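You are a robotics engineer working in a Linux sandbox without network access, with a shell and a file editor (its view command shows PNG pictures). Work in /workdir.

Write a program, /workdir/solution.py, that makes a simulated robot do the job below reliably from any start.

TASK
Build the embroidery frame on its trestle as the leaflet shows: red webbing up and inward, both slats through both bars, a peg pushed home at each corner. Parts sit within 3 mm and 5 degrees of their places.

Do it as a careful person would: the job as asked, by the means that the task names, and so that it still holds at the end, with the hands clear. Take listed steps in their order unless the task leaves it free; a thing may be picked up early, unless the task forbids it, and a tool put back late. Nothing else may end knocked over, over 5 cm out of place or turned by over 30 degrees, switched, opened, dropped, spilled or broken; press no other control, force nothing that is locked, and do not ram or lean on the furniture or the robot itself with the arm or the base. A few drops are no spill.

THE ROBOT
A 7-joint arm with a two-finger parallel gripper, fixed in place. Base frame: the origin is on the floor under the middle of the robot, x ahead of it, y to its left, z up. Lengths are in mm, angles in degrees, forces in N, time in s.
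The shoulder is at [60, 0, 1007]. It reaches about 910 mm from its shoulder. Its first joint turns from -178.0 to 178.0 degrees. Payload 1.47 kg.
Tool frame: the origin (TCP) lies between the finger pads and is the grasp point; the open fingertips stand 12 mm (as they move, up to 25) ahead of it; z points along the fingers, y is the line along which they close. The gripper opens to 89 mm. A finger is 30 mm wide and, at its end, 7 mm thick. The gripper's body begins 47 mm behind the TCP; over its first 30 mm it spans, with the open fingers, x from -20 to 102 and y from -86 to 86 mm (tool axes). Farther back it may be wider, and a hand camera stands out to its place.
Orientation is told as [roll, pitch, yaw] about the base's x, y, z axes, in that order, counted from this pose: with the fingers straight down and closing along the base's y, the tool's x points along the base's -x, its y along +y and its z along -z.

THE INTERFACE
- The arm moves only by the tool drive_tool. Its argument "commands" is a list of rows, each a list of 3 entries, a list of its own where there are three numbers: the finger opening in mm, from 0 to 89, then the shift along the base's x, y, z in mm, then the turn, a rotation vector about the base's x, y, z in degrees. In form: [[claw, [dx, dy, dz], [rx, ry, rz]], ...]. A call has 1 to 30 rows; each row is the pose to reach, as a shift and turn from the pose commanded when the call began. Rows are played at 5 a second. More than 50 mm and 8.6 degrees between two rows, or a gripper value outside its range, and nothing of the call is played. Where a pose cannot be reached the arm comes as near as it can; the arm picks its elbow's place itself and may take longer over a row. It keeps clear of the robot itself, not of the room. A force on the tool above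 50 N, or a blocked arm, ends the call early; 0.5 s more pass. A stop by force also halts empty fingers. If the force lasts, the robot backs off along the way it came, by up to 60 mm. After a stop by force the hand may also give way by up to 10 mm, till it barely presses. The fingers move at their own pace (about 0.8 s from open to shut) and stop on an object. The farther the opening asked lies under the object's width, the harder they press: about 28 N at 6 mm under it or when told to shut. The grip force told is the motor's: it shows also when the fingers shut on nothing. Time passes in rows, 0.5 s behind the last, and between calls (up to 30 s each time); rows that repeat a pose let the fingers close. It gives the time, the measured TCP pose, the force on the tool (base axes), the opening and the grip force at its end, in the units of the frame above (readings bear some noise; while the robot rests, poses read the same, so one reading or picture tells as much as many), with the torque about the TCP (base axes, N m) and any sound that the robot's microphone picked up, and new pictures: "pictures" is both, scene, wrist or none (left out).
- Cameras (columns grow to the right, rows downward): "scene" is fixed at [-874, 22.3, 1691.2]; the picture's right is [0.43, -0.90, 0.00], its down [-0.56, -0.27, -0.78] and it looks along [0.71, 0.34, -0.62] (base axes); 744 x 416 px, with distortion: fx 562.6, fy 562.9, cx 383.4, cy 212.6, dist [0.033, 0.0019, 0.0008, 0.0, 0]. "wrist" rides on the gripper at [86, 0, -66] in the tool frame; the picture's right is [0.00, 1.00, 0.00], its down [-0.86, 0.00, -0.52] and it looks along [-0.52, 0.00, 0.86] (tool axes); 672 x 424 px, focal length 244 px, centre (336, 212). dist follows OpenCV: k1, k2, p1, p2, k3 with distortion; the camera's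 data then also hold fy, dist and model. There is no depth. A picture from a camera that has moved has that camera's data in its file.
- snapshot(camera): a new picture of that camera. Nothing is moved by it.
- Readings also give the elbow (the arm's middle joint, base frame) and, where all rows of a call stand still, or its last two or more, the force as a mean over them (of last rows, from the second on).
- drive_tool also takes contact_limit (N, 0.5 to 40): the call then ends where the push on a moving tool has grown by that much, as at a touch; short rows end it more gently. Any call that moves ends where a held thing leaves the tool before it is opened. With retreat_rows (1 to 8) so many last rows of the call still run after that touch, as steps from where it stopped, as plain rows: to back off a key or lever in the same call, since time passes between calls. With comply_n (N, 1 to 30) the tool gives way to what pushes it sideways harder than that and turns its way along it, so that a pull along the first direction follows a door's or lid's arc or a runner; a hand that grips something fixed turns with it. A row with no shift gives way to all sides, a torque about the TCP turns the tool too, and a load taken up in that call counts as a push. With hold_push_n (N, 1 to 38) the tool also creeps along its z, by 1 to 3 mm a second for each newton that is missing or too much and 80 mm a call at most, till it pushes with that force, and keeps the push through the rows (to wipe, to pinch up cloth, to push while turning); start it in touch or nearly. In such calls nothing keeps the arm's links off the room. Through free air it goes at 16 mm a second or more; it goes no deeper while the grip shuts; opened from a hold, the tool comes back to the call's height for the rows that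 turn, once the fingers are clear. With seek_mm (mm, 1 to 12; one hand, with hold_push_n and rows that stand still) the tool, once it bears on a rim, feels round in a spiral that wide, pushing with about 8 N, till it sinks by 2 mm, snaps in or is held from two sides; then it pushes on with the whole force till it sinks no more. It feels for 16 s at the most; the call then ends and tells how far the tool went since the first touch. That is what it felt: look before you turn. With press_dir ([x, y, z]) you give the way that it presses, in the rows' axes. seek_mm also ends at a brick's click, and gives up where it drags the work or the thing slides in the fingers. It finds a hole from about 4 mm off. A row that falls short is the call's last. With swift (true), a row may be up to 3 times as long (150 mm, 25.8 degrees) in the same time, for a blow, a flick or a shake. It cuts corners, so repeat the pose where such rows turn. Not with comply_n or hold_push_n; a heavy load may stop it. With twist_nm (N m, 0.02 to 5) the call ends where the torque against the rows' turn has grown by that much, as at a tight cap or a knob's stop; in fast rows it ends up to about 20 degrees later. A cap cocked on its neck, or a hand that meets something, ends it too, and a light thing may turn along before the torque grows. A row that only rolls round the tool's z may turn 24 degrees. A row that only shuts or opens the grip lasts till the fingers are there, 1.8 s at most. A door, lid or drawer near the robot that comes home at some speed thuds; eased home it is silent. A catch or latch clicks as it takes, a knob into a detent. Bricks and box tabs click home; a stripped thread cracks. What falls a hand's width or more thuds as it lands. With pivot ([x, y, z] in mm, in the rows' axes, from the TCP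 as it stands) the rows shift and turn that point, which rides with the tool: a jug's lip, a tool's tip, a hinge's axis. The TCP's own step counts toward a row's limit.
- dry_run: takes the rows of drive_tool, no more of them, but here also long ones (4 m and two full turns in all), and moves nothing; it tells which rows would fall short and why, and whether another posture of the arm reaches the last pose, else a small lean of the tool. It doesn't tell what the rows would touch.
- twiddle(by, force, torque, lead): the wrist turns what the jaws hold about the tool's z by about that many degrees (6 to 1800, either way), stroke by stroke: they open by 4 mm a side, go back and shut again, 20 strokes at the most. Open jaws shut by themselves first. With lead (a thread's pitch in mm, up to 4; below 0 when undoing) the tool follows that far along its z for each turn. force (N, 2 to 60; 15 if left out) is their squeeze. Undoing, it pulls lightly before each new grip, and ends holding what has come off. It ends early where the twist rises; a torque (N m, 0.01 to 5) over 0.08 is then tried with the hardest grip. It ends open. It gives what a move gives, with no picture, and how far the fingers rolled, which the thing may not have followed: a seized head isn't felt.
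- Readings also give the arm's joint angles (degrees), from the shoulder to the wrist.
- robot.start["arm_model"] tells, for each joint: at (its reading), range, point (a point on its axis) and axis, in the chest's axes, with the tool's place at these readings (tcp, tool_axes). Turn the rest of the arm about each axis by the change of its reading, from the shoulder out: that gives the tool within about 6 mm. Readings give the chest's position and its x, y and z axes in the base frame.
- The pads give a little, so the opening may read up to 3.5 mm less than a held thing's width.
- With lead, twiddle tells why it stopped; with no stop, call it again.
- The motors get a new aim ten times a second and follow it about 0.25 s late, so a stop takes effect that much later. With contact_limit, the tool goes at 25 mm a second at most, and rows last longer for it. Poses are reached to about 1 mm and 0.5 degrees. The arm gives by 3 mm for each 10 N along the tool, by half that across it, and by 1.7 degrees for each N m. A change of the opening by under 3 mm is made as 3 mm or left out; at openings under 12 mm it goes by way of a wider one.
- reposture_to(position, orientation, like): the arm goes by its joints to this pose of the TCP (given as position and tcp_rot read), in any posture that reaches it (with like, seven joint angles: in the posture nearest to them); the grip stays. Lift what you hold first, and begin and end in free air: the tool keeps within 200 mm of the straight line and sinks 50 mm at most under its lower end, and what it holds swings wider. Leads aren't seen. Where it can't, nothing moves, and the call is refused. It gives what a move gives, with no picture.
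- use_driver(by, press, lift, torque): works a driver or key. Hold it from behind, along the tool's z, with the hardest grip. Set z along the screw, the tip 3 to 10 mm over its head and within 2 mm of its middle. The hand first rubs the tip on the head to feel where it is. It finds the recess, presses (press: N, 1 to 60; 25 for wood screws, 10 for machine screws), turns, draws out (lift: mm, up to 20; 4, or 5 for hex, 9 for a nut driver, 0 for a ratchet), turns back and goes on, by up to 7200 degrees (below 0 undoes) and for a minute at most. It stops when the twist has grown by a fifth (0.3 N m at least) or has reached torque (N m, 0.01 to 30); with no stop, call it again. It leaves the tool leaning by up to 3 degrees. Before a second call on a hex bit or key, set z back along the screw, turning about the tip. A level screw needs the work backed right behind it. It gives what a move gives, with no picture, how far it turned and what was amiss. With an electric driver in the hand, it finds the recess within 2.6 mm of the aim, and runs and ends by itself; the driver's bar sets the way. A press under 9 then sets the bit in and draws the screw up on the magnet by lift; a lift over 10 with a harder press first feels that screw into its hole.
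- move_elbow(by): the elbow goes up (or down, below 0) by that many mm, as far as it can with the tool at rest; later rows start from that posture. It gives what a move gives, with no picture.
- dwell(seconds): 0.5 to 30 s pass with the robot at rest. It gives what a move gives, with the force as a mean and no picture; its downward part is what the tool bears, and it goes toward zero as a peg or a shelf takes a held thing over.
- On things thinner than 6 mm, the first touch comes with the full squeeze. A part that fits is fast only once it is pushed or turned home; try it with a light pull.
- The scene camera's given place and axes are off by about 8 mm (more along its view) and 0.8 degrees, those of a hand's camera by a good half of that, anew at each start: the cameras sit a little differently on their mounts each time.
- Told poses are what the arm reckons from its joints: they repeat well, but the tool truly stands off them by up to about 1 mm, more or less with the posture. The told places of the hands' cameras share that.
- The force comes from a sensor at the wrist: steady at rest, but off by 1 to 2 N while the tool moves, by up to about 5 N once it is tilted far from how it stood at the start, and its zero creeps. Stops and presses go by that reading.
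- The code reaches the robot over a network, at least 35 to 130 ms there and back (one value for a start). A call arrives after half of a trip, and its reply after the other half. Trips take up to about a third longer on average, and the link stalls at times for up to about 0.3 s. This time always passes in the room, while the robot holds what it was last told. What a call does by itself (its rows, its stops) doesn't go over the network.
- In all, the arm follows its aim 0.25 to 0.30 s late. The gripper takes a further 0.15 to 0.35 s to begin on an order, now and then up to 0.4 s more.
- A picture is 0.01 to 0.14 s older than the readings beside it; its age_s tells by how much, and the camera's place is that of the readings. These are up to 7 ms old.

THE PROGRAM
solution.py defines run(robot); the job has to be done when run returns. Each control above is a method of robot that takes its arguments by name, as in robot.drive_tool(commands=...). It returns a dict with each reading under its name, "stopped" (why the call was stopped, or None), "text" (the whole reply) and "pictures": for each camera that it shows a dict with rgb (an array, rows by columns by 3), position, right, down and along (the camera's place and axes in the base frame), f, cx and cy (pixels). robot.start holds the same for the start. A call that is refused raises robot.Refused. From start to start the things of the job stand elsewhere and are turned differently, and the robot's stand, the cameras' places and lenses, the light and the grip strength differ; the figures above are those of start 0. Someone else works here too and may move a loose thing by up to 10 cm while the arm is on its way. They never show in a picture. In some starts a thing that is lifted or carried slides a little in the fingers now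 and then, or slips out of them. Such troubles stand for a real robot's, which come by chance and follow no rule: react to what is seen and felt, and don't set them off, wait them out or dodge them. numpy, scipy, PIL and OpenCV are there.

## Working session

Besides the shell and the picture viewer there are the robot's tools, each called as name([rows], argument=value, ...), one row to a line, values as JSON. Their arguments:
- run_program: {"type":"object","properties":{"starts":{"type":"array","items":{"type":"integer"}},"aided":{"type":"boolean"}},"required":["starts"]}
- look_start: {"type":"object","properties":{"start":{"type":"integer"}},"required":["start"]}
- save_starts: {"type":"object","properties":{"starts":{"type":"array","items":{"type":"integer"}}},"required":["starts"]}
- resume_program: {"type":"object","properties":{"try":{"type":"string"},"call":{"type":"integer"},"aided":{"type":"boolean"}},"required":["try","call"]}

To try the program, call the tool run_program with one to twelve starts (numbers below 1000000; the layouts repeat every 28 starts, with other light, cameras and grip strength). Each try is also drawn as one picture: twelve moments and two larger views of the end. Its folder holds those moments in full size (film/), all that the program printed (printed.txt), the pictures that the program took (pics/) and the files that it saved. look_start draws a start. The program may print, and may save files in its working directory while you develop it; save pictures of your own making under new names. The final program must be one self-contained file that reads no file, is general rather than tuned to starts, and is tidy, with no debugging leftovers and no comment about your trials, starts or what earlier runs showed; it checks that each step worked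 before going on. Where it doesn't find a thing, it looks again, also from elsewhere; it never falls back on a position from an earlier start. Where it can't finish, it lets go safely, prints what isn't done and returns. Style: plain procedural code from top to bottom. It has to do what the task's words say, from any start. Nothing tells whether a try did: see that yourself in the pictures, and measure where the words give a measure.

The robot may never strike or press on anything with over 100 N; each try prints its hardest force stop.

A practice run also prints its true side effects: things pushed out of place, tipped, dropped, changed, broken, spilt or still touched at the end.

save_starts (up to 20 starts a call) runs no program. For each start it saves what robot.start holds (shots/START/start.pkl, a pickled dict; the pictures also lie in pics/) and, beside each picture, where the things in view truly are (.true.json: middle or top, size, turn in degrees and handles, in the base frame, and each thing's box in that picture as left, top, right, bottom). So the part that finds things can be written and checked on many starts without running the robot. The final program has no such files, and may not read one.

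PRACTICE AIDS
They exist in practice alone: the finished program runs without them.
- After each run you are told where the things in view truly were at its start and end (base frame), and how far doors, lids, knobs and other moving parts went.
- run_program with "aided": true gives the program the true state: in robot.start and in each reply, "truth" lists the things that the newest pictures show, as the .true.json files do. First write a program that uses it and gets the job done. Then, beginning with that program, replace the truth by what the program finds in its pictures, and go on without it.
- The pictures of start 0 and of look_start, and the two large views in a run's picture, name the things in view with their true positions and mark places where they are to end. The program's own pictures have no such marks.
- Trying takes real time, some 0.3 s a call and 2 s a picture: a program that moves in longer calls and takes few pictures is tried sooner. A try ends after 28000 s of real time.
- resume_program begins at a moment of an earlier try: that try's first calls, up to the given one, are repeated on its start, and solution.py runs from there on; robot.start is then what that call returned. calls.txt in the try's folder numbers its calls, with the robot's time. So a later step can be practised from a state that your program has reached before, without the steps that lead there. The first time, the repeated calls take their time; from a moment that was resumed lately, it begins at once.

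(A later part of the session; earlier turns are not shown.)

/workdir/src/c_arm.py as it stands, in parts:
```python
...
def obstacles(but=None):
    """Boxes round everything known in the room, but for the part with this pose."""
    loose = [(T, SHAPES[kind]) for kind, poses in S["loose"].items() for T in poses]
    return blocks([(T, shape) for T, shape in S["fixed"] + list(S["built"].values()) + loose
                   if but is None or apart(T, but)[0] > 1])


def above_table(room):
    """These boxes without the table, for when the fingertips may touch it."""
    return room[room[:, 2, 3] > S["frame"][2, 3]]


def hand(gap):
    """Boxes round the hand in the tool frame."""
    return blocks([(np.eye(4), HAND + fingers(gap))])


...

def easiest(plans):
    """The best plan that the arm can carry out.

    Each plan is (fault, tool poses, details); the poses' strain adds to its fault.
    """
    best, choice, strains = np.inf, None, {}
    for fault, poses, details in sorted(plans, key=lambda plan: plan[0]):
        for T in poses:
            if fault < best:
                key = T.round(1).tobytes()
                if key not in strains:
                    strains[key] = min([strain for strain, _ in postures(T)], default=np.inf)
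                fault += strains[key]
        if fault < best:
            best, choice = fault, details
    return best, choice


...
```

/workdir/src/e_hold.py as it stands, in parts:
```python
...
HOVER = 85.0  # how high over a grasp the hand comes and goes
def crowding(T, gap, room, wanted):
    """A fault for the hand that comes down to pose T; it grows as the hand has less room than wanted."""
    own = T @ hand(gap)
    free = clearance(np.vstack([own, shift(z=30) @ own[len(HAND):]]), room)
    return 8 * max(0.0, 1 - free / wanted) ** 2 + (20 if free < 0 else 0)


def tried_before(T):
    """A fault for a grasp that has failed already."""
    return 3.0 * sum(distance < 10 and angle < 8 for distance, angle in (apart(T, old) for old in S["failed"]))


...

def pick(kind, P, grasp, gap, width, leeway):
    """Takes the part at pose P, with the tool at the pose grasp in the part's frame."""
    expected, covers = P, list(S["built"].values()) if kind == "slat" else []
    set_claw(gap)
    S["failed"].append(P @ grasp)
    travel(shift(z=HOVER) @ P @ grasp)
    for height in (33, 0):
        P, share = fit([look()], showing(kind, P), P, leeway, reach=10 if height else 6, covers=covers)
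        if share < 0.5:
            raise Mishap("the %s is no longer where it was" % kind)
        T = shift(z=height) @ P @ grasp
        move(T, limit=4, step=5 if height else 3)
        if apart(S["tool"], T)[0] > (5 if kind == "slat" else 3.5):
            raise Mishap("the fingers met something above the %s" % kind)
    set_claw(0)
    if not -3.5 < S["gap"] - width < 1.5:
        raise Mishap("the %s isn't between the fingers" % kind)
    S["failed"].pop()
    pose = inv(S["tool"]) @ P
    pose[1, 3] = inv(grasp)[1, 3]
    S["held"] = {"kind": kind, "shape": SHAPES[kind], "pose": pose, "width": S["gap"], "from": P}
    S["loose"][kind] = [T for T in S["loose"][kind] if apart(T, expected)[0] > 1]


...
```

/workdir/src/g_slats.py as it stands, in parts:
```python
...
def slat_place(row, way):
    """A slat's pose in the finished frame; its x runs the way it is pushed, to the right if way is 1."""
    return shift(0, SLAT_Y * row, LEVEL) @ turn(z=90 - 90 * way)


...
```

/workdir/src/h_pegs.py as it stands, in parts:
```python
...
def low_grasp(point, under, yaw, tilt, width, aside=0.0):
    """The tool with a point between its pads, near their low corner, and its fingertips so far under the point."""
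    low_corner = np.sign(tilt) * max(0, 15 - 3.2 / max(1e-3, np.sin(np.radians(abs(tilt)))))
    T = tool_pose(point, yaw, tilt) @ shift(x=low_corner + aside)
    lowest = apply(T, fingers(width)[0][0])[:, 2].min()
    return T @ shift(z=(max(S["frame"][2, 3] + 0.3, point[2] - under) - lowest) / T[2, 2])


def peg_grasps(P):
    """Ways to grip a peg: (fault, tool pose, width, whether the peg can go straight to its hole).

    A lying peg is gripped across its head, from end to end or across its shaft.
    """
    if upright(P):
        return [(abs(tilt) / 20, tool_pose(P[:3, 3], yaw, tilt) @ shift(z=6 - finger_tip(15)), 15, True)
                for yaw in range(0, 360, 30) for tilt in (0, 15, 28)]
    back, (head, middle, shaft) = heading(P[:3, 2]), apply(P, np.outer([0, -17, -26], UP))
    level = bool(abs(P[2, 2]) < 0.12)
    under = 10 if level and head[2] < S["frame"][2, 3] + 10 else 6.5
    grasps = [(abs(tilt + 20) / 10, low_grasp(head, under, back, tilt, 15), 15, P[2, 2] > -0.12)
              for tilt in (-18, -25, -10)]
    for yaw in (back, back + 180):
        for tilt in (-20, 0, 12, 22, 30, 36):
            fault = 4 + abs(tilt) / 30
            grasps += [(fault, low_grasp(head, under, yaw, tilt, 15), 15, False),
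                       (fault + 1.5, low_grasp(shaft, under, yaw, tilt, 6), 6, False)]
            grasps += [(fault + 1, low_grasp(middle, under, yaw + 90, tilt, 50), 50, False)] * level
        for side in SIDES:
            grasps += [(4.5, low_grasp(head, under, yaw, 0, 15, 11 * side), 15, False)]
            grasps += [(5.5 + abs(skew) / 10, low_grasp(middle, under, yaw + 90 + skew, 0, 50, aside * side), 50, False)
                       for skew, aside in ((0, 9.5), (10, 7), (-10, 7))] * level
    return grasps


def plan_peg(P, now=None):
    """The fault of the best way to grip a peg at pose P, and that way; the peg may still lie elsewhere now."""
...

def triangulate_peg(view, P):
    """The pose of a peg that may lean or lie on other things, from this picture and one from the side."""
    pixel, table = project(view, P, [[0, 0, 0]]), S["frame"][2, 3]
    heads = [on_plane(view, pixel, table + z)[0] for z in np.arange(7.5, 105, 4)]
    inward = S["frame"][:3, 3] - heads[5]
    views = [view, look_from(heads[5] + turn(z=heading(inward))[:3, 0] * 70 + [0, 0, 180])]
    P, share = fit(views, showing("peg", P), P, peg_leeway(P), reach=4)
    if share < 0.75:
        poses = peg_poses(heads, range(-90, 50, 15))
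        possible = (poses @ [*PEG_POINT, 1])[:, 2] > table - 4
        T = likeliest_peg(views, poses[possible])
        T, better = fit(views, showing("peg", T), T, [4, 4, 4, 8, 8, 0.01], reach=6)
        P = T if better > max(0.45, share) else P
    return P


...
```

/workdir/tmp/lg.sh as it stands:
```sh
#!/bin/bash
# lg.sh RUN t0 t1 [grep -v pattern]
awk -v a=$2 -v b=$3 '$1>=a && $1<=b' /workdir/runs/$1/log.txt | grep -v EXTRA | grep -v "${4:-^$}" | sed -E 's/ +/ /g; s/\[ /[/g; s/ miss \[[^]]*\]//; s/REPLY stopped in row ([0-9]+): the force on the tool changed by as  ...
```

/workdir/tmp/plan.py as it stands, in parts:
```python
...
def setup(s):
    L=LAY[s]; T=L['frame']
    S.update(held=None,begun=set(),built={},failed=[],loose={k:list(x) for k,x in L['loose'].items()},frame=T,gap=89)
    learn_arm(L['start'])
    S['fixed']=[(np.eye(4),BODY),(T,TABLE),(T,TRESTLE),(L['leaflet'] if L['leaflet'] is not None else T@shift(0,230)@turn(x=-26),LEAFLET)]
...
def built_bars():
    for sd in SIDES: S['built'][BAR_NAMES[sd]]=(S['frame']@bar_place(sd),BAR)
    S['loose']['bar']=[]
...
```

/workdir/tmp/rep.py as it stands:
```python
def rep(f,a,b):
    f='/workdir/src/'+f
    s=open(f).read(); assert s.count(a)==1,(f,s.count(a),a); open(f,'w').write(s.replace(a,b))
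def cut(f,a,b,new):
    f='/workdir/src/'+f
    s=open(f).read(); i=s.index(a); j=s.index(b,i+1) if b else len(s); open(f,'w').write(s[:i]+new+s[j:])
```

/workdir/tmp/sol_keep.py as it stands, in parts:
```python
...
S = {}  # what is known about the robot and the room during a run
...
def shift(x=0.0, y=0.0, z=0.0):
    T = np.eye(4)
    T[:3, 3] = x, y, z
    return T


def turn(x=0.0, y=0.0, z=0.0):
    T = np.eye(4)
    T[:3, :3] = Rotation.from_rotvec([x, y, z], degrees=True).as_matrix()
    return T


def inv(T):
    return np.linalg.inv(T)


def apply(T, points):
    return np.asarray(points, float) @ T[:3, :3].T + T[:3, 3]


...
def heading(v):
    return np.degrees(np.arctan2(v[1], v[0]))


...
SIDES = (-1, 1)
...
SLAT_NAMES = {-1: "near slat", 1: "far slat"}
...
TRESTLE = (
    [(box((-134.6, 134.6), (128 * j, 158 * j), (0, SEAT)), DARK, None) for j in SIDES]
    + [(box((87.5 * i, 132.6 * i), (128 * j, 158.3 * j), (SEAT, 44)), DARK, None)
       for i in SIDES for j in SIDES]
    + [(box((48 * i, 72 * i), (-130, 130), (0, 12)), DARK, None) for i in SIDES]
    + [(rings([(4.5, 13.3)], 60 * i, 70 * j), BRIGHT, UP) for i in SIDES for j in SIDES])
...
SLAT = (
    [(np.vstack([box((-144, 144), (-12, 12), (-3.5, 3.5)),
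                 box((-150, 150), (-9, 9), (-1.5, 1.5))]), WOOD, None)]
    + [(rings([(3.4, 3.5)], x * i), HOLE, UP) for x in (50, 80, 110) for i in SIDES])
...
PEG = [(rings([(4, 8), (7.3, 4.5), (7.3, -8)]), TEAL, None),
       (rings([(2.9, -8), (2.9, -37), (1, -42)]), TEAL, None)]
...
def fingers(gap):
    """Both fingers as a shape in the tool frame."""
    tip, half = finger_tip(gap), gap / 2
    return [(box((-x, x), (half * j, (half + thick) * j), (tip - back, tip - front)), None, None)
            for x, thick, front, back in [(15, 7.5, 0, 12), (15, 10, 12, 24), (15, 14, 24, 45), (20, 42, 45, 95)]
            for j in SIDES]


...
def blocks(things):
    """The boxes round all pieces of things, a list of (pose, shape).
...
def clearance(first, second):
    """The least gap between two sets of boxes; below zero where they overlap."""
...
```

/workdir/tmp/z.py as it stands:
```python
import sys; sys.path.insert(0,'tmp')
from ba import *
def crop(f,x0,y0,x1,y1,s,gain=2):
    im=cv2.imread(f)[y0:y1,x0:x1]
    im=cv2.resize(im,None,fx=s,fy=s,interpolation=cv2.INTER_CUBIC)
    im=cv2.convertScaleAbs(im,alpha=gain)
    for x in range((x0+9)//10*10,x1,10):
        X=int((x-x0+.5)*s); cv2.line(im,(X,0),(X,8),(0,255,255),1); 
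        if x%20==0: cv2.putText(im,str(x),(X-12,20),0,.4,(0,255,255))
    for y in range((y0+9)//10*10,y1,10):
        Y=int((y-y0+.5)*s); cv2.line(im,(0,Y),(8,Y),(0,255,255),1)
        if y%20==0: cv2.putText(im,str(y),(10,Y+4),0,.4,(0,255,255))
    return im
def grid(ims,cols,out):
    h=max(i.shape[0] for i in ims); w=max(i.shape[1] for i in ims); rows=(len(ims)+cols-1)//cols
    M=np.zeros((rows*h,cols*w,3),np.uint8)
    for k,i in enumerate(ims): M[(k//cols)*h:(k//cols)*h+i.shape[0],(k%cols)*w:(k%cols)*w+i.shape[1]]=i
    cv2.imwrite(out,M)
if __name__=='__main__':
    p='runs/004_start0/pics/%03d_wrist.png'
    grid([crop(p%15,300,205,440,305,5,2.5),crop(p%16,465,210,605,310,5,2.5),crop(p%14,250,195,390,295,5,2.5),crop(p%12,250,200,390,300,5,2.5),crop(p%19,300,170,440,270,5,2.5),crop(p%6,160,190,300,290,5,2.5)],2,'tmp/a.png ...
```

View /workdir/tmp/a.png

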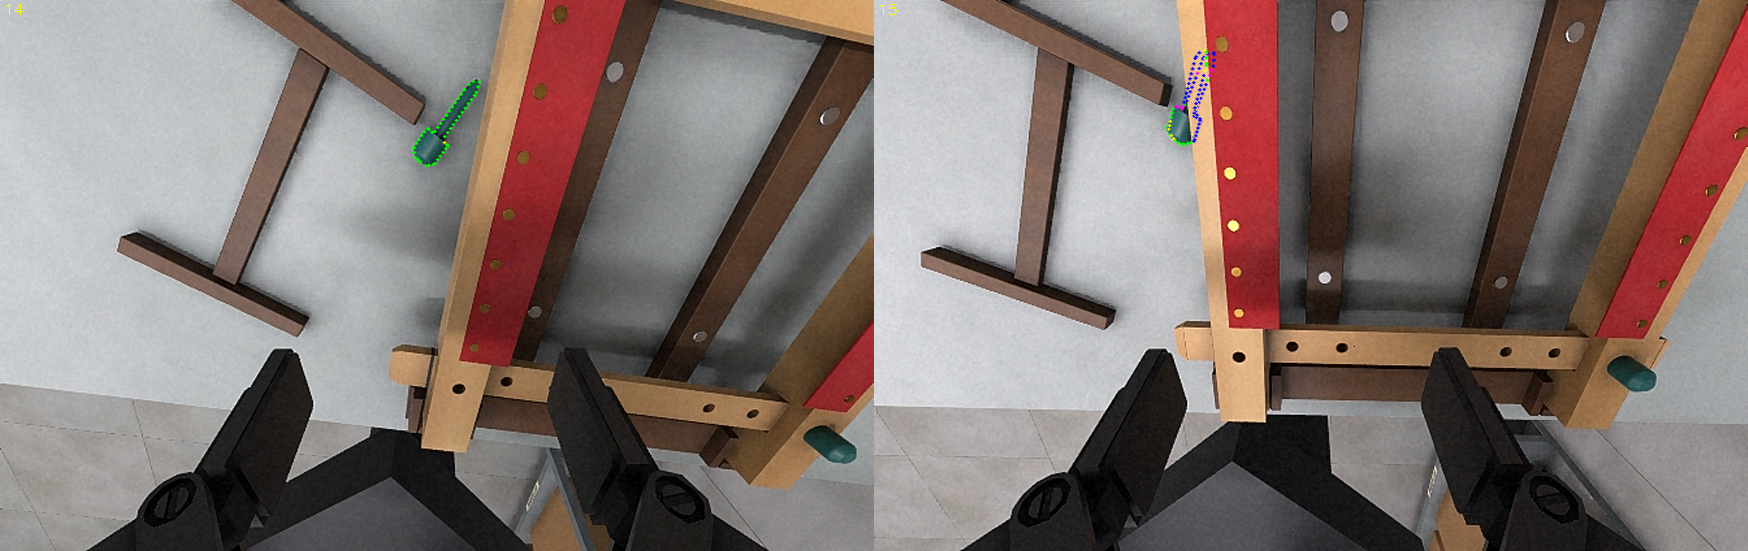

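```bash
cd /workdir; cat tmp/plan.py; nproc
```

```text
__name__='x'
exec(open('/workdir/tmp/dev.py').read())
LAY=pickle.load(open('tmp/layouts.pkl','rb'))
def setup(s):
    L=LAY[s]; T=L['frame']
    S.update(held=None,begun=set(),built={},failed=[],loose={k:list(x) for k,x in L['loose'].items()},frame=T,gap=89)
    learn_arm(L['start'])
    S['fixed']=[(np.eye(4),BODY),(T,TABLE),(T,TRESTLE),(L['leaflet'] if L['leaflet'] is not None else T@shift(0,230)@turn(x=-26),LEAFLET)]
_e=easiest; last=[0]
def easiest(p):
    r=_e(p); last[0]=r[0]; return r
def built_bars():
    for sd in SIDES: S['built'][BAR_NAMES[sd]]=(S['frame']@bar_place(sd),BAR)
    S['loose']['bar']=[]
if sys.argv[1:]==['slat']:
  for s in range(20):
    setup(s); built_bars(); o=[]; t=time.time()
    for row in SIDES:
        P,g,way=plan_slat(S['loose']['slat'],row)
        S['loose']['slat']=[T for T in S['loose']['slat'] if np.linalg.norm(T[:3,3]-P[:3,3])>1]
        S['built'][SLAT_NAMES[row]]=(S['frame']@slat_place(row,1),SLAT)
        o.append('%.1f way %s x %.0f tilt %.0f'%(last[0],way,g[0,3],np.degrees(np.arcsin(-g[0,2]))))
    print(s,' | '.join(o),'%.1fs'%(time.time()-t))
if sys.argv[1:]==['peg']:
  for s in range(20):
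    setup(s); built_bars(); o=[]; t=time.time()
    for row in SIDES: S['built'][SLAT_NAMES[row]]=(S['frame']@slat_place(row,1),SLAT)
    S['loose']['slat']=[]
    for P in S['loose']['peg']:
        f,p=plan_peg(P)
        o.append('%5.1f w%-2d %s t%2.0f r%.0f'%(f,p[2],'D' if p[3] else '-',np.degrees(np.arccos(-(P@p[0])[2,2])),np.hypot(P[0,3]-60,P[1,3])) if p else 'NONE')
    print('%2d'%s,' | '.join(o),'%.1fs'%(time.time()-t))
if sys.argv[1:]==['near']:
  for s in range(20):
    setup(s)
    for B in S['loose']['block']:
        for P in S['loose']['peg']:
            h=apply(inv(B)@P,[0,0,0]); p=apply(inv(B)@P,[0,0,-42])
            d=lambda q:np.hypot(max(0,abs(q[0])-25),max(0,abs(q[1])-90))
            if min(d(h),d(p))<30 and P[2,2]<.7: print(s,'head',h[:2].round(0),'point',p[:2].round(0),'r %.0f'%np.hypot(P[0,3]-60,P[1,3]),'shoulder dir in block frame %.0f'%heading(apply(inv(B),[60,0,0])-h))
2
```

```bash
cd /workdir
cat > tmp/awk.py <<'EOF'
import sys
_a=sys.argv[1:]; sys.argv=sys.argv[:1]
exec(open('/workdir/tmp/plan.py').read())
def scene(s):
    setup(s); built_bars()
    for row in SIDES: S['built'][SLAT_NAMES[row]]=(S['frame']@slat_place(row,1),SLAT)
    S['loose']['slat']=[]; S['loose']['peg']=[]
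def samples(n,seed=0):
    rng=np.random.default_rng(seed); tr=blocks([(np.eye(4),TRESTLE)]); out=[]
    while len(out)<n:
        P=shift(rng.uniform(-190,190),rng.uniform(-185,185),7.5)@turn(z=rng.uniform(0,360))@turn(x=90)
        if clearance(blocks([(P,PEG)]),tr)>0: out.append(P)
    return out
if _a[:1]==['map']:
    scene(int(_a[1])); img=np.full((800,800,3),255,np.uint8)
    px=lambda p:(int(400+2*p[0]),int(400-2*p[1]))
    for T,sh in [(np.eye(4),TRESTLE)]+[(inv(S['frame'])@T,sh) for T,sh in S['built'].values()]:
        for c,_,f in sh:
            if f is None:
                q=apply(T,c); cv2.rectangle(img,px(q.min(0)),px(q.max(0)),(150,150,150),1)
    n=[0,0]
    for P in samples(int(_a[2])):
        f,_=plan_peg(S['frame']@P); bad=f>25; n[int(bad)]+=1
        col=(0,0,255) if bad else (0,160,0)
        cv2.line(img,px(P[:3,3]),px(apply(P,[0,0,-42])),col,1); cv2.circle(img,px(P[:3,3]),6,col,-1)
    print(n); cv2.imwrite('tmp/a.png',img)
EOF
time python3 tmp/awk.py map 6 150
```

```text
[78, 72]
real	0m18.458s
user	0m18.563s
sys	0m0.063s
```

View /workdir/tmp/a.png

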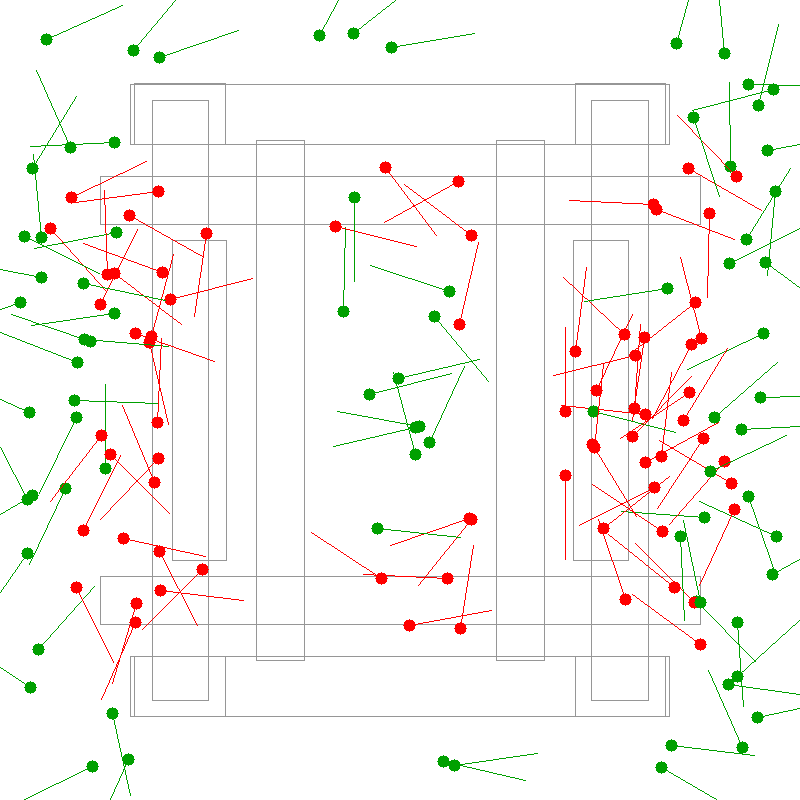

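```bash
cd /workdir; ls runs | sed 's/_start.*//' | sort | uniq -c | tr '\n' ' '; echo; for d in runs/01[2-9]_* runs/02*; do f=$d/log.txt; [ -f $f ] || continue; awk -v d=$(basename $d) '/PICKED/{pk=$0} /PROVOKED/{prov=$1} /left the tool|slipped/{ if ($1-last>5 && ($1-prov>25 || prov=="")) {print d, "|", pk, "|", substr($0,1,170)}; last=$1}' $f | sed 's/the commanded pose is now the measured one//; s/the held thing left the tool;//; s/ft_force.*//' ; done
```

```text
      1 002       1 003       1 004      12 005       1 006       1 007       1 008       1 009       1 010       1 011       1 012       6 013       8 014       4 015       1 016       1 017       5 018       4 019       1 020       1 021 
013_start3 |  |    49   REPLY stopped in row 4:   | clock: 48.8 position: [285.6, 596.2, 881.6] tcp_rot: [-0.3, 0.2
013_start4 |  |   344   REPLY   | clock: 344.4 position: [489.0, 442.8, 908.3] tcp_rot: [-26.4, 27.0, -92.0] ft_for
014_start12 |  |    47   REPLY stopped in row 4:   | clock: 47.1 position: [289.2, 586.9, 879.8] tcp_rot: [0.0, 0.1,
014_start3 |  |    80   REPLY stopped in row 4:   | clock: 80.5 position: [285.6, 596.4, 872.5] tcp_rot: [0.1, 0.1,
014_start8 |  |   276   REPLY stopped in row 4:   | clock: 276.4 position: [596.1, 9.1, 858.0] tcp_rot: [-0.1, -18.
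015_start15 |    48 PICKED bar 1 |    64 MISHAP the bar has slipped out of the fingers
019_start30 |    90 PICKED bar 2 |    91   REPLY stopped in row 4:   | clock: 91.0 position: [520.3, 351.4, 872.6] tcp_rot: [0.5, 0.4,
019_start30 |   461 PICKED peg 5 |   463   REPLY stopped in row 3:   | clock: 462.7 position: [557.1, 274.1, 854.5] tcp_rot: [0.0, -18
021_start34 |   798 PICKED peg 2 |   806   REPLY   | clock: 806.3 position: [383.7, 288.8, 883.1] tcp_rot: [-21.3, 40.7, -74.9] ft_for
```

```bash
cd /workdir; cat >> tmp/awk.py <<'EOF'
def ext(P,tilts=(0,15,30,42,54),skews=(0,-18,18,-35,35)):
    room=above_table(obstacles(but=P)); back=heading(P[:3,2]); me=blocks([(P,PEG)]); plans=[]
    room=room[np.linalg.norm(room[:,:2,3]-P[:2,3],axis=1)-np.linalg.norm(room[:,:3,:3],axis=(1,2))<330]
    for (along,width,sk),yaw,tilt in itertools.product(((0,15,skews),(-26,6,skews),(-35,6,skews),(-17,50,(90,80,100))),(0,180),tilts):
        for skew in sk:
            T=low_grasp(apply(P,[0,0,along]),10,back+yaw+skew,tilt,width)
            gap=next((g for g in range(width+7,width+30,4) if clearance(T@blocks([(np.eye(4),fingers(g)[:2])]),me)>2),None)
            if gap is None: continue
            own=np.vstack([T@hand(gap),me]); free=clearance(T@hand(gap),room)
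            if free<0.5: continue
            out=-T[:3,2]*[1,1,0]/max(1e-3,np.hypot(*T[:2,2]))
            for run,lift in ((0,5),(15,15),(35,15),(55,15),(30,3),(60,3)):
                v=out*run+[0,0,lift]
                sweep=np.vstack([shift(*w)@own for w in (v/2,v,v+[0,0,18],v+[0,0,36],v+[0,0,54])])
                f=min(free,clearance(sweep,room))
                if f>0.5:
                    plans.append((8*max(0,1-f/3)**2+tilt/30+abs((skew+45)%90-45)/15+run/30,[T,shift(*v+[0,0,HOVER])@T],(along,skew,tilt,run,gap)));break
    return easiest(plans)
if _a[:1]==['ext']:
    scene(int(_a[1])); img=np.full((800,800,3),255,np.uint8)
    px=lambda p:(int(400+2*p[0]),int(400-2*p[1]))
    for T,sh in [(np.eye(4),TRESTLE)]+[(inv(S['frame'])@T,sh) for T,sh in S['built'].values()]:
        for c,_,f in sh:
            if f is None:
                q=apply(T,c); cv2.rectangle(img,px(q.min(0)),px(q.max(0)),(150,150,150),1)
    n=[0,0]
    for P in samples(int(_a[2])):
        f,p=ext(S['frame']@P); bad=f>25; n[int(bad)]+=1
        col=(0,0,255) if bad else (0,160,0)
        cv2.line(img,px(P[:3,3]),px(apply(P,[0,0,-42])),col,1); cv2.circle(img,px(P[:3,3]),6,col,-1)
    print(n); cv2.imwrite('tmp/a.png',img)
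EOF
time python3 tmp/awk.py ext 6 150
```

```text
[101, 49]
real	0m37.118s
user	0m37.202s
sys	0m0.052s
```

View /workdir/tmp/a.png

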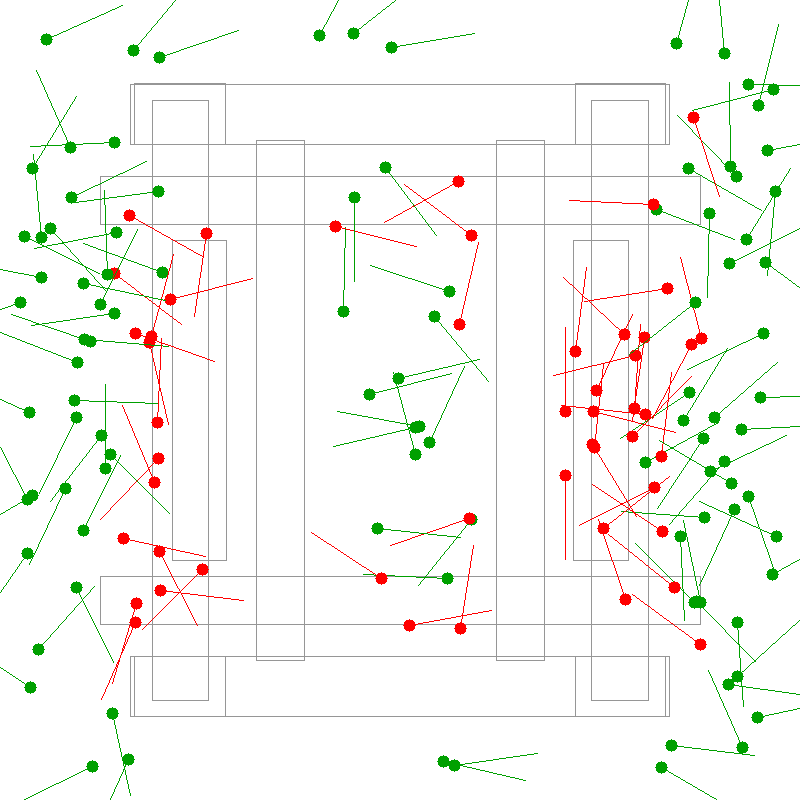

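```bash
cd /workdir; cat tmp/dev.py | head -40; W=170 tmp/lg.sh 021_start34 0 760 "see_peg|fit trestle|out_of|fit bar|fit slat|claw|reposture" | head -40; python3 tmp/show.py 021_start34 1.2 2
```

```text
import sys,json,glob,pickle,time,os
sys.path.insert(0,'/workdir/tmp')
import numpy as np, cv2
from z import grid
np.set_printoptions(precision=2,suppress=True,linewidth=170)
src=''.join(open(f).read() for f in sorted(glob.glob('/workdir/src/[a-y]_*.py')))
exec(compile(src,'all','exec'))
S['mount']=np.eye(4)
NOM=np.eye(4); NOM[:3,:3]=np.array([[0,1,0],[-.8563,0,-.5164],[-.5164,0,.8563]]).T; NOM[:3,:3]=Rotation.from_matrix(NOM[:3,:3]).as_matrix(); NOM[:3,3]=[86.3,0,-66.3]
def lv(f,gap=89):
    j=json.load(open(f.replace('.png','.json'))); j['rgb']=cv2.imread(f)[...,::-1].copy()
    v=make_view(j,None,gap)
    if 'wrist' in f: v['tool']=v['told']@inv(NOM)
    v['raw']=j['rgb'][...,::-1].copy(); v['name']=f
    return v
def draw(v,items,s=2,gain=1.4,covers=()):
    im=cv2.resize(cv2.convertScaleAbs(v['raw'],alpha=gain),None,fx=s,fy=s,interpolation=cv2.INTER_CUBIC)
    for T,shape in items:
        pts,px,n,k,sz=outline(v,T,shape,hidden(v,covers))[:5]
        if not len(px): continue
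        d,st=edges(v,px,n,k,2)
        for p,dd,ss in zip(px,d,st):
            col=(255,0,0) if ss<.05 else (0,255,0) if abs(dd)<.5 else (0,255,255) if dd>0 else (255,0,255)
            cv2.circle(im,tuple(np.round(((p+.5)*s-.5)*16).astype(int)),int(16*max(1,s/4)),col,-1,cv2.LINE_AA,4)
    return im
def six(T): return np.r_[T[:3,3],rotvec(T)]
 689 claw 89 88.8 F [-0.2 -0.5 0. ]
 689 easiest 0.05 of 90
 690 reposture [330.33 -99.23 278.39] [10 2 -17 115 33 49 -71] like off 18.0
 691 look 1 tool [330.41 -99.3 278.39 24.01 24.27 -87.61] gap 88.8
 691 find_parts ('block',) [[373, 60, 15, 0, 0, 177]]
 691 find_pegs () [[338, 120, 8, 90, -6, -6]]
 691 easiest 101.28 of 110
 692 claw 89 88.8 F [-0.5 -0.7 -0.1]
 692 easiest 1.17 of 90
 694 reposture [306.89 71.63 105.79] [20 35 -9 97 10 30 -6] like off 1.0
 695 look 2 tool [306.96 71.28 105.69 21.25 11.44 -121.31] gap 88.8
 695 fit block [2] share 0.87 [372.91 59.67 14.69 0.09 0.12 176.51] moved [0.04 -0.03 0.09 0.01 0. -0.04]
 695 find_pegs () [[338, 120, 8, 90, -6, -6]]
 695 fit peg [2] share 0.92 [338.24 119.96 7.6 89.76 -5.7 -5.68] moved [0.01 -0. 0. -0.06 0.03 -0. ]
 695 easiest 102.32 of 110
 695 easiest 11.86 of 110
 695 easiest 6.99 of 110
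 695 easiest 5.69 of 110
 695 easiest 5.04 of 110
 695 easiest 6.89 of 110
 695 easiest 5.41 of 110
 695 easiest 7.13 of 110
 695 easiest inf of 110
 695 easiest 10.30 of 280
 700 claw 0 0.0 F [-0.6 -0.7 0.7]
 701 reposture [342.46 180.36 115.7 ] [7 54 8 65 12 35 -36] like off 1.0
 708 move True limit 4 [343.34 180.5 30.21] [0.43 0.02 -0.36] F [-0.3 -0.9 0.1] [7 63 9 64 13 27 -39]
 710 TOUCH row 8
 710 move False limit 5 [338.71 142.25 31.1 ] [18.13 137.35 0.55] F [0.1 -1.2 0.2] [3 55 12 79 14 20 -43]
 711 claw 0 0.0 F [-0.4 -1.3 0.4]
 712 move True [336.5 127.47 56.5 ] [-0.35 0.4 0.27] F [-0.2 -1.2 0.1] [1 50 13 84 15 21 -43]
 714 move True [336.19 127.19 150.1 ] [-0.28 -0.28 -0. ] F [0.1 -1.3 0.2] [2 40 11 83 13 31 -39]
 714 DRAGGED [338.24 119.96 7.6 89.76 -5.7 -5.68] [321.85 -9. 7.59 89.76 -5.7 -5.68]
 716 claw 89 88.8 F [0. -1.1 0.2]
 716 easiest 1.41 of 90
 718 reposture [285.54 -24.45 95.98] [58 29 -46 125 2 10 40] like off 0.0
 719 look 3 tool [285.68 -24.31 95.88 42.22 8.36 -152.77] gap 88.8
 719 fit block [3] share 1.00 [373.19 59.25 14.65 0.09 0.12 176.42] moved [-0.3 0.4 -0.04 0. -0. -0.09]
 719 find_pegs () [[335, 96, 8, 90, -6, -6]]
 719 fit peg [3] share 1.00 [335.06 96.4 7.62 89.97 -6.09 -6.04] moved [0. 0. -0.01 0.04 0.01 0. ]
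```

View /workdir/tmp/a.png

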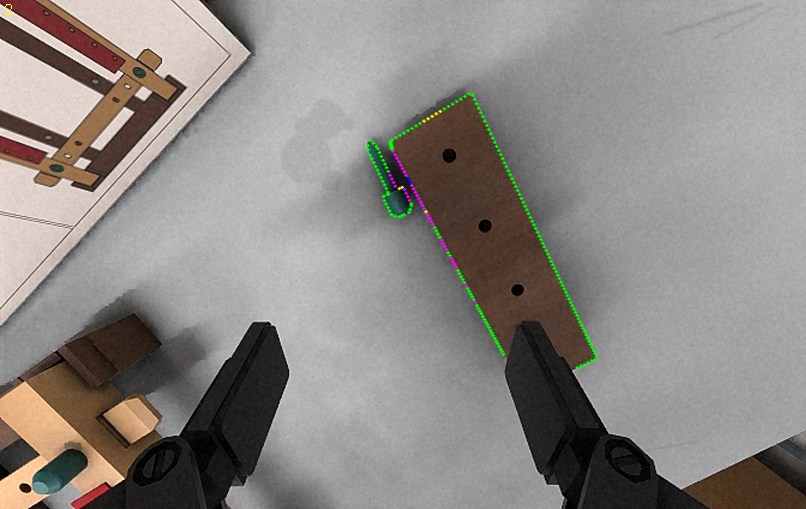

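```bash
cd /workdir; cat >> tmp/awk.py <<'EOF'
def ext2(P,tilts,skews,asides=True):
    room=above_table(obstacles()); back=heading(P[:3,2]); plans=[]
    for (along,width,sk),yaw,(tilt,aside) in itertools.product(((0,15,skews),(-26,6,skews),(-17,50,(90,80,100))),(0,180),tilts):
        for skew in sk:
            T=low_grasp(apply(P,[0,0,along]),10,back+yaw+skew,tilt,width,aside)
            for spare in (7,12,22):
                f=crowding(T,width+spare,room,3)
                if f<20: plans.append((f+tilt/30+abs((skew+45)%90-45)/15,[T,shift(z=HOVER)@T],(along,skew,tilt,spare)))
    return easiest(plans)
if _a[:1]==['cmp']:
    scene(int(_a[1])); res=[]
    for P in samples(int(_a[2]))+[shift(-146.3,19.1,7.5)@turn(88,-22.4,-22.3)]:
        P=S['frame']@P; S['loose']['peg']=[P]
        a=plan_peg(P)[0]<25
        res.append([a, a or ext2(P,[(0,0),(0,11),(0,-11),(12,0),(22,0),(30,0),(36,0)],(0,-18,18,-35,35))[0]<25,
                    a or ext2(P,[(0,0),(0,11),(0,-11),(12,0),(22,0),(33,0),(44,0),(54,0)],(0,-18,18,-35,35))[0]<25,
                    a or ext2(P,[(0,0),(0,11),(0,-11),(12,0),(22,0),(33,0),(44,0),(54,0)],(0,-20,20,-40,40,55,-55))[0]<25, a or ext(P)[0]<25])
    print(np.sum(res,0),len(res),res[-1])
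EOF
time python3 tmp/awk.py cmp 6 150
```

```text
[ 78  98 101 104 105] 151 [np.False_, False, False, np.True_, np.True_]
real	1m51.840s
user	1m51.943s
sys	0m0.040s
```

```bash
cd /workdir; cp -r src src_021; cat > /tmp/e.py <<'EOF'
exec(open('/workdir/tmp/rep.py').read())
rep('c_arm.py','''def easiest(plans):
    """The best plan that the arm can carry out.

    Each plan is (fault, tool poses, details); the poses' strain adds to its fault.
    """
    best, choice, strains = np.inf, None, {}
''','''def easiest(plans, best=np.inf, choice=None):
    """The fault and details of the best plan that the arm can carry out, if that beats the one given.

    Each plan is (fault, tool poses, details); the poses' strain adds to its fault.
    """
    strains = {}
''')
rep('e_hold.py','''def pick(kind, P, grasp, gap, width, leeway):
    """Takes the part at pose P, with the tool at the pose grasp in the part's frame."""
    expected, covers = P, list(S["built"].values()) if kind == "slat" else []
''','''def covering(kind, P):
    """The built parts, if they may hide some of this loose part from above."""
    return list(S["built"].values()) if kind == "slat" or P[2, 3] < S["frame"][2, 3] + 18 else []


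def pick(kind, P, grasp, gap, width, leeway):
    """Takes the part at pose P, with the tool at the pose grasp in the part's frame."""
    expected, covers = P, covering(kind, P)
''')
cut('h_pegs.py','''    for yaw in (back, back + 180):
        for tilt in (-20, 0, 12, 22, 30, 36):''','''def triangulate_peg''','''    stances = [(tilt, 0) for tilt in (-20, 0, 12, 22, 30, 36, 45, 54)] + [(0, side) for side in SIDES]
    for yaw, (tilt, side) in itertools.product((back, back + 180), stances):
        fault = 4 + abs(tilt) / 30 + abs(side) / 2
        for skew in (0, -20, 20, -40, 40, -55, 55):
            for extra, point, width in ((0, head, 15), (1.5, shaft, 6)):
                T = low_grasp(point, under, yaw + skew, tilt, width, 11 * side)
                grasps.append((fault + extra + abs(skew) / 6, T, width, False))
        for skew in (0, -10, 10) if level else ():
            T = low_grasp(middle, under, yaw + 90 + skew, tilt, 50, (9.5 - abs(skew) / 4) * side)
            grasps.append((fault + 1 + abs(skew) / 10, T, 50, False))
    return sorted(grasps, key=lambda grasp: grasp[0])


def plan_peg(P):
    """The fault of the best way to grip a peg at pose P, and that way, or None if there is none."""
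    room, best, plan = np.vstack([above_table(obstacles()), blocks([(P, PEG)])]), 30, None
    for fault, T, width, direct in peg_grasps(P):
        if fault < best:
            best, plan = easiest([(fault + abs(12 - spare) / 6 + crowding(T, width + spare, room, 3) + tried_before(T),
                                   [T, shift(z=HOVER) @ T], (inv(P) @ T, width + spare, width, direct))
                                  for spare in (12, 7, 22)], best, plan)
    return best, plan


''')
EOF
cat tmp/rep.py
```

```text
def rep(f,a,b):
    f='/workdir/src/'+f
    s=open(f).read(); assert s.count(a)==1,(f,s.count(a),a); open(f,'w').write(s.replace(a,b))
def cut(f,a,b,new):
    f='/workdir/src/'+f
    s=open(f).read(); i=s.index(a); j=s.index(b,i+1) if b else len(s); open(f,'w').write(s[:i]+new+s[j:])
```

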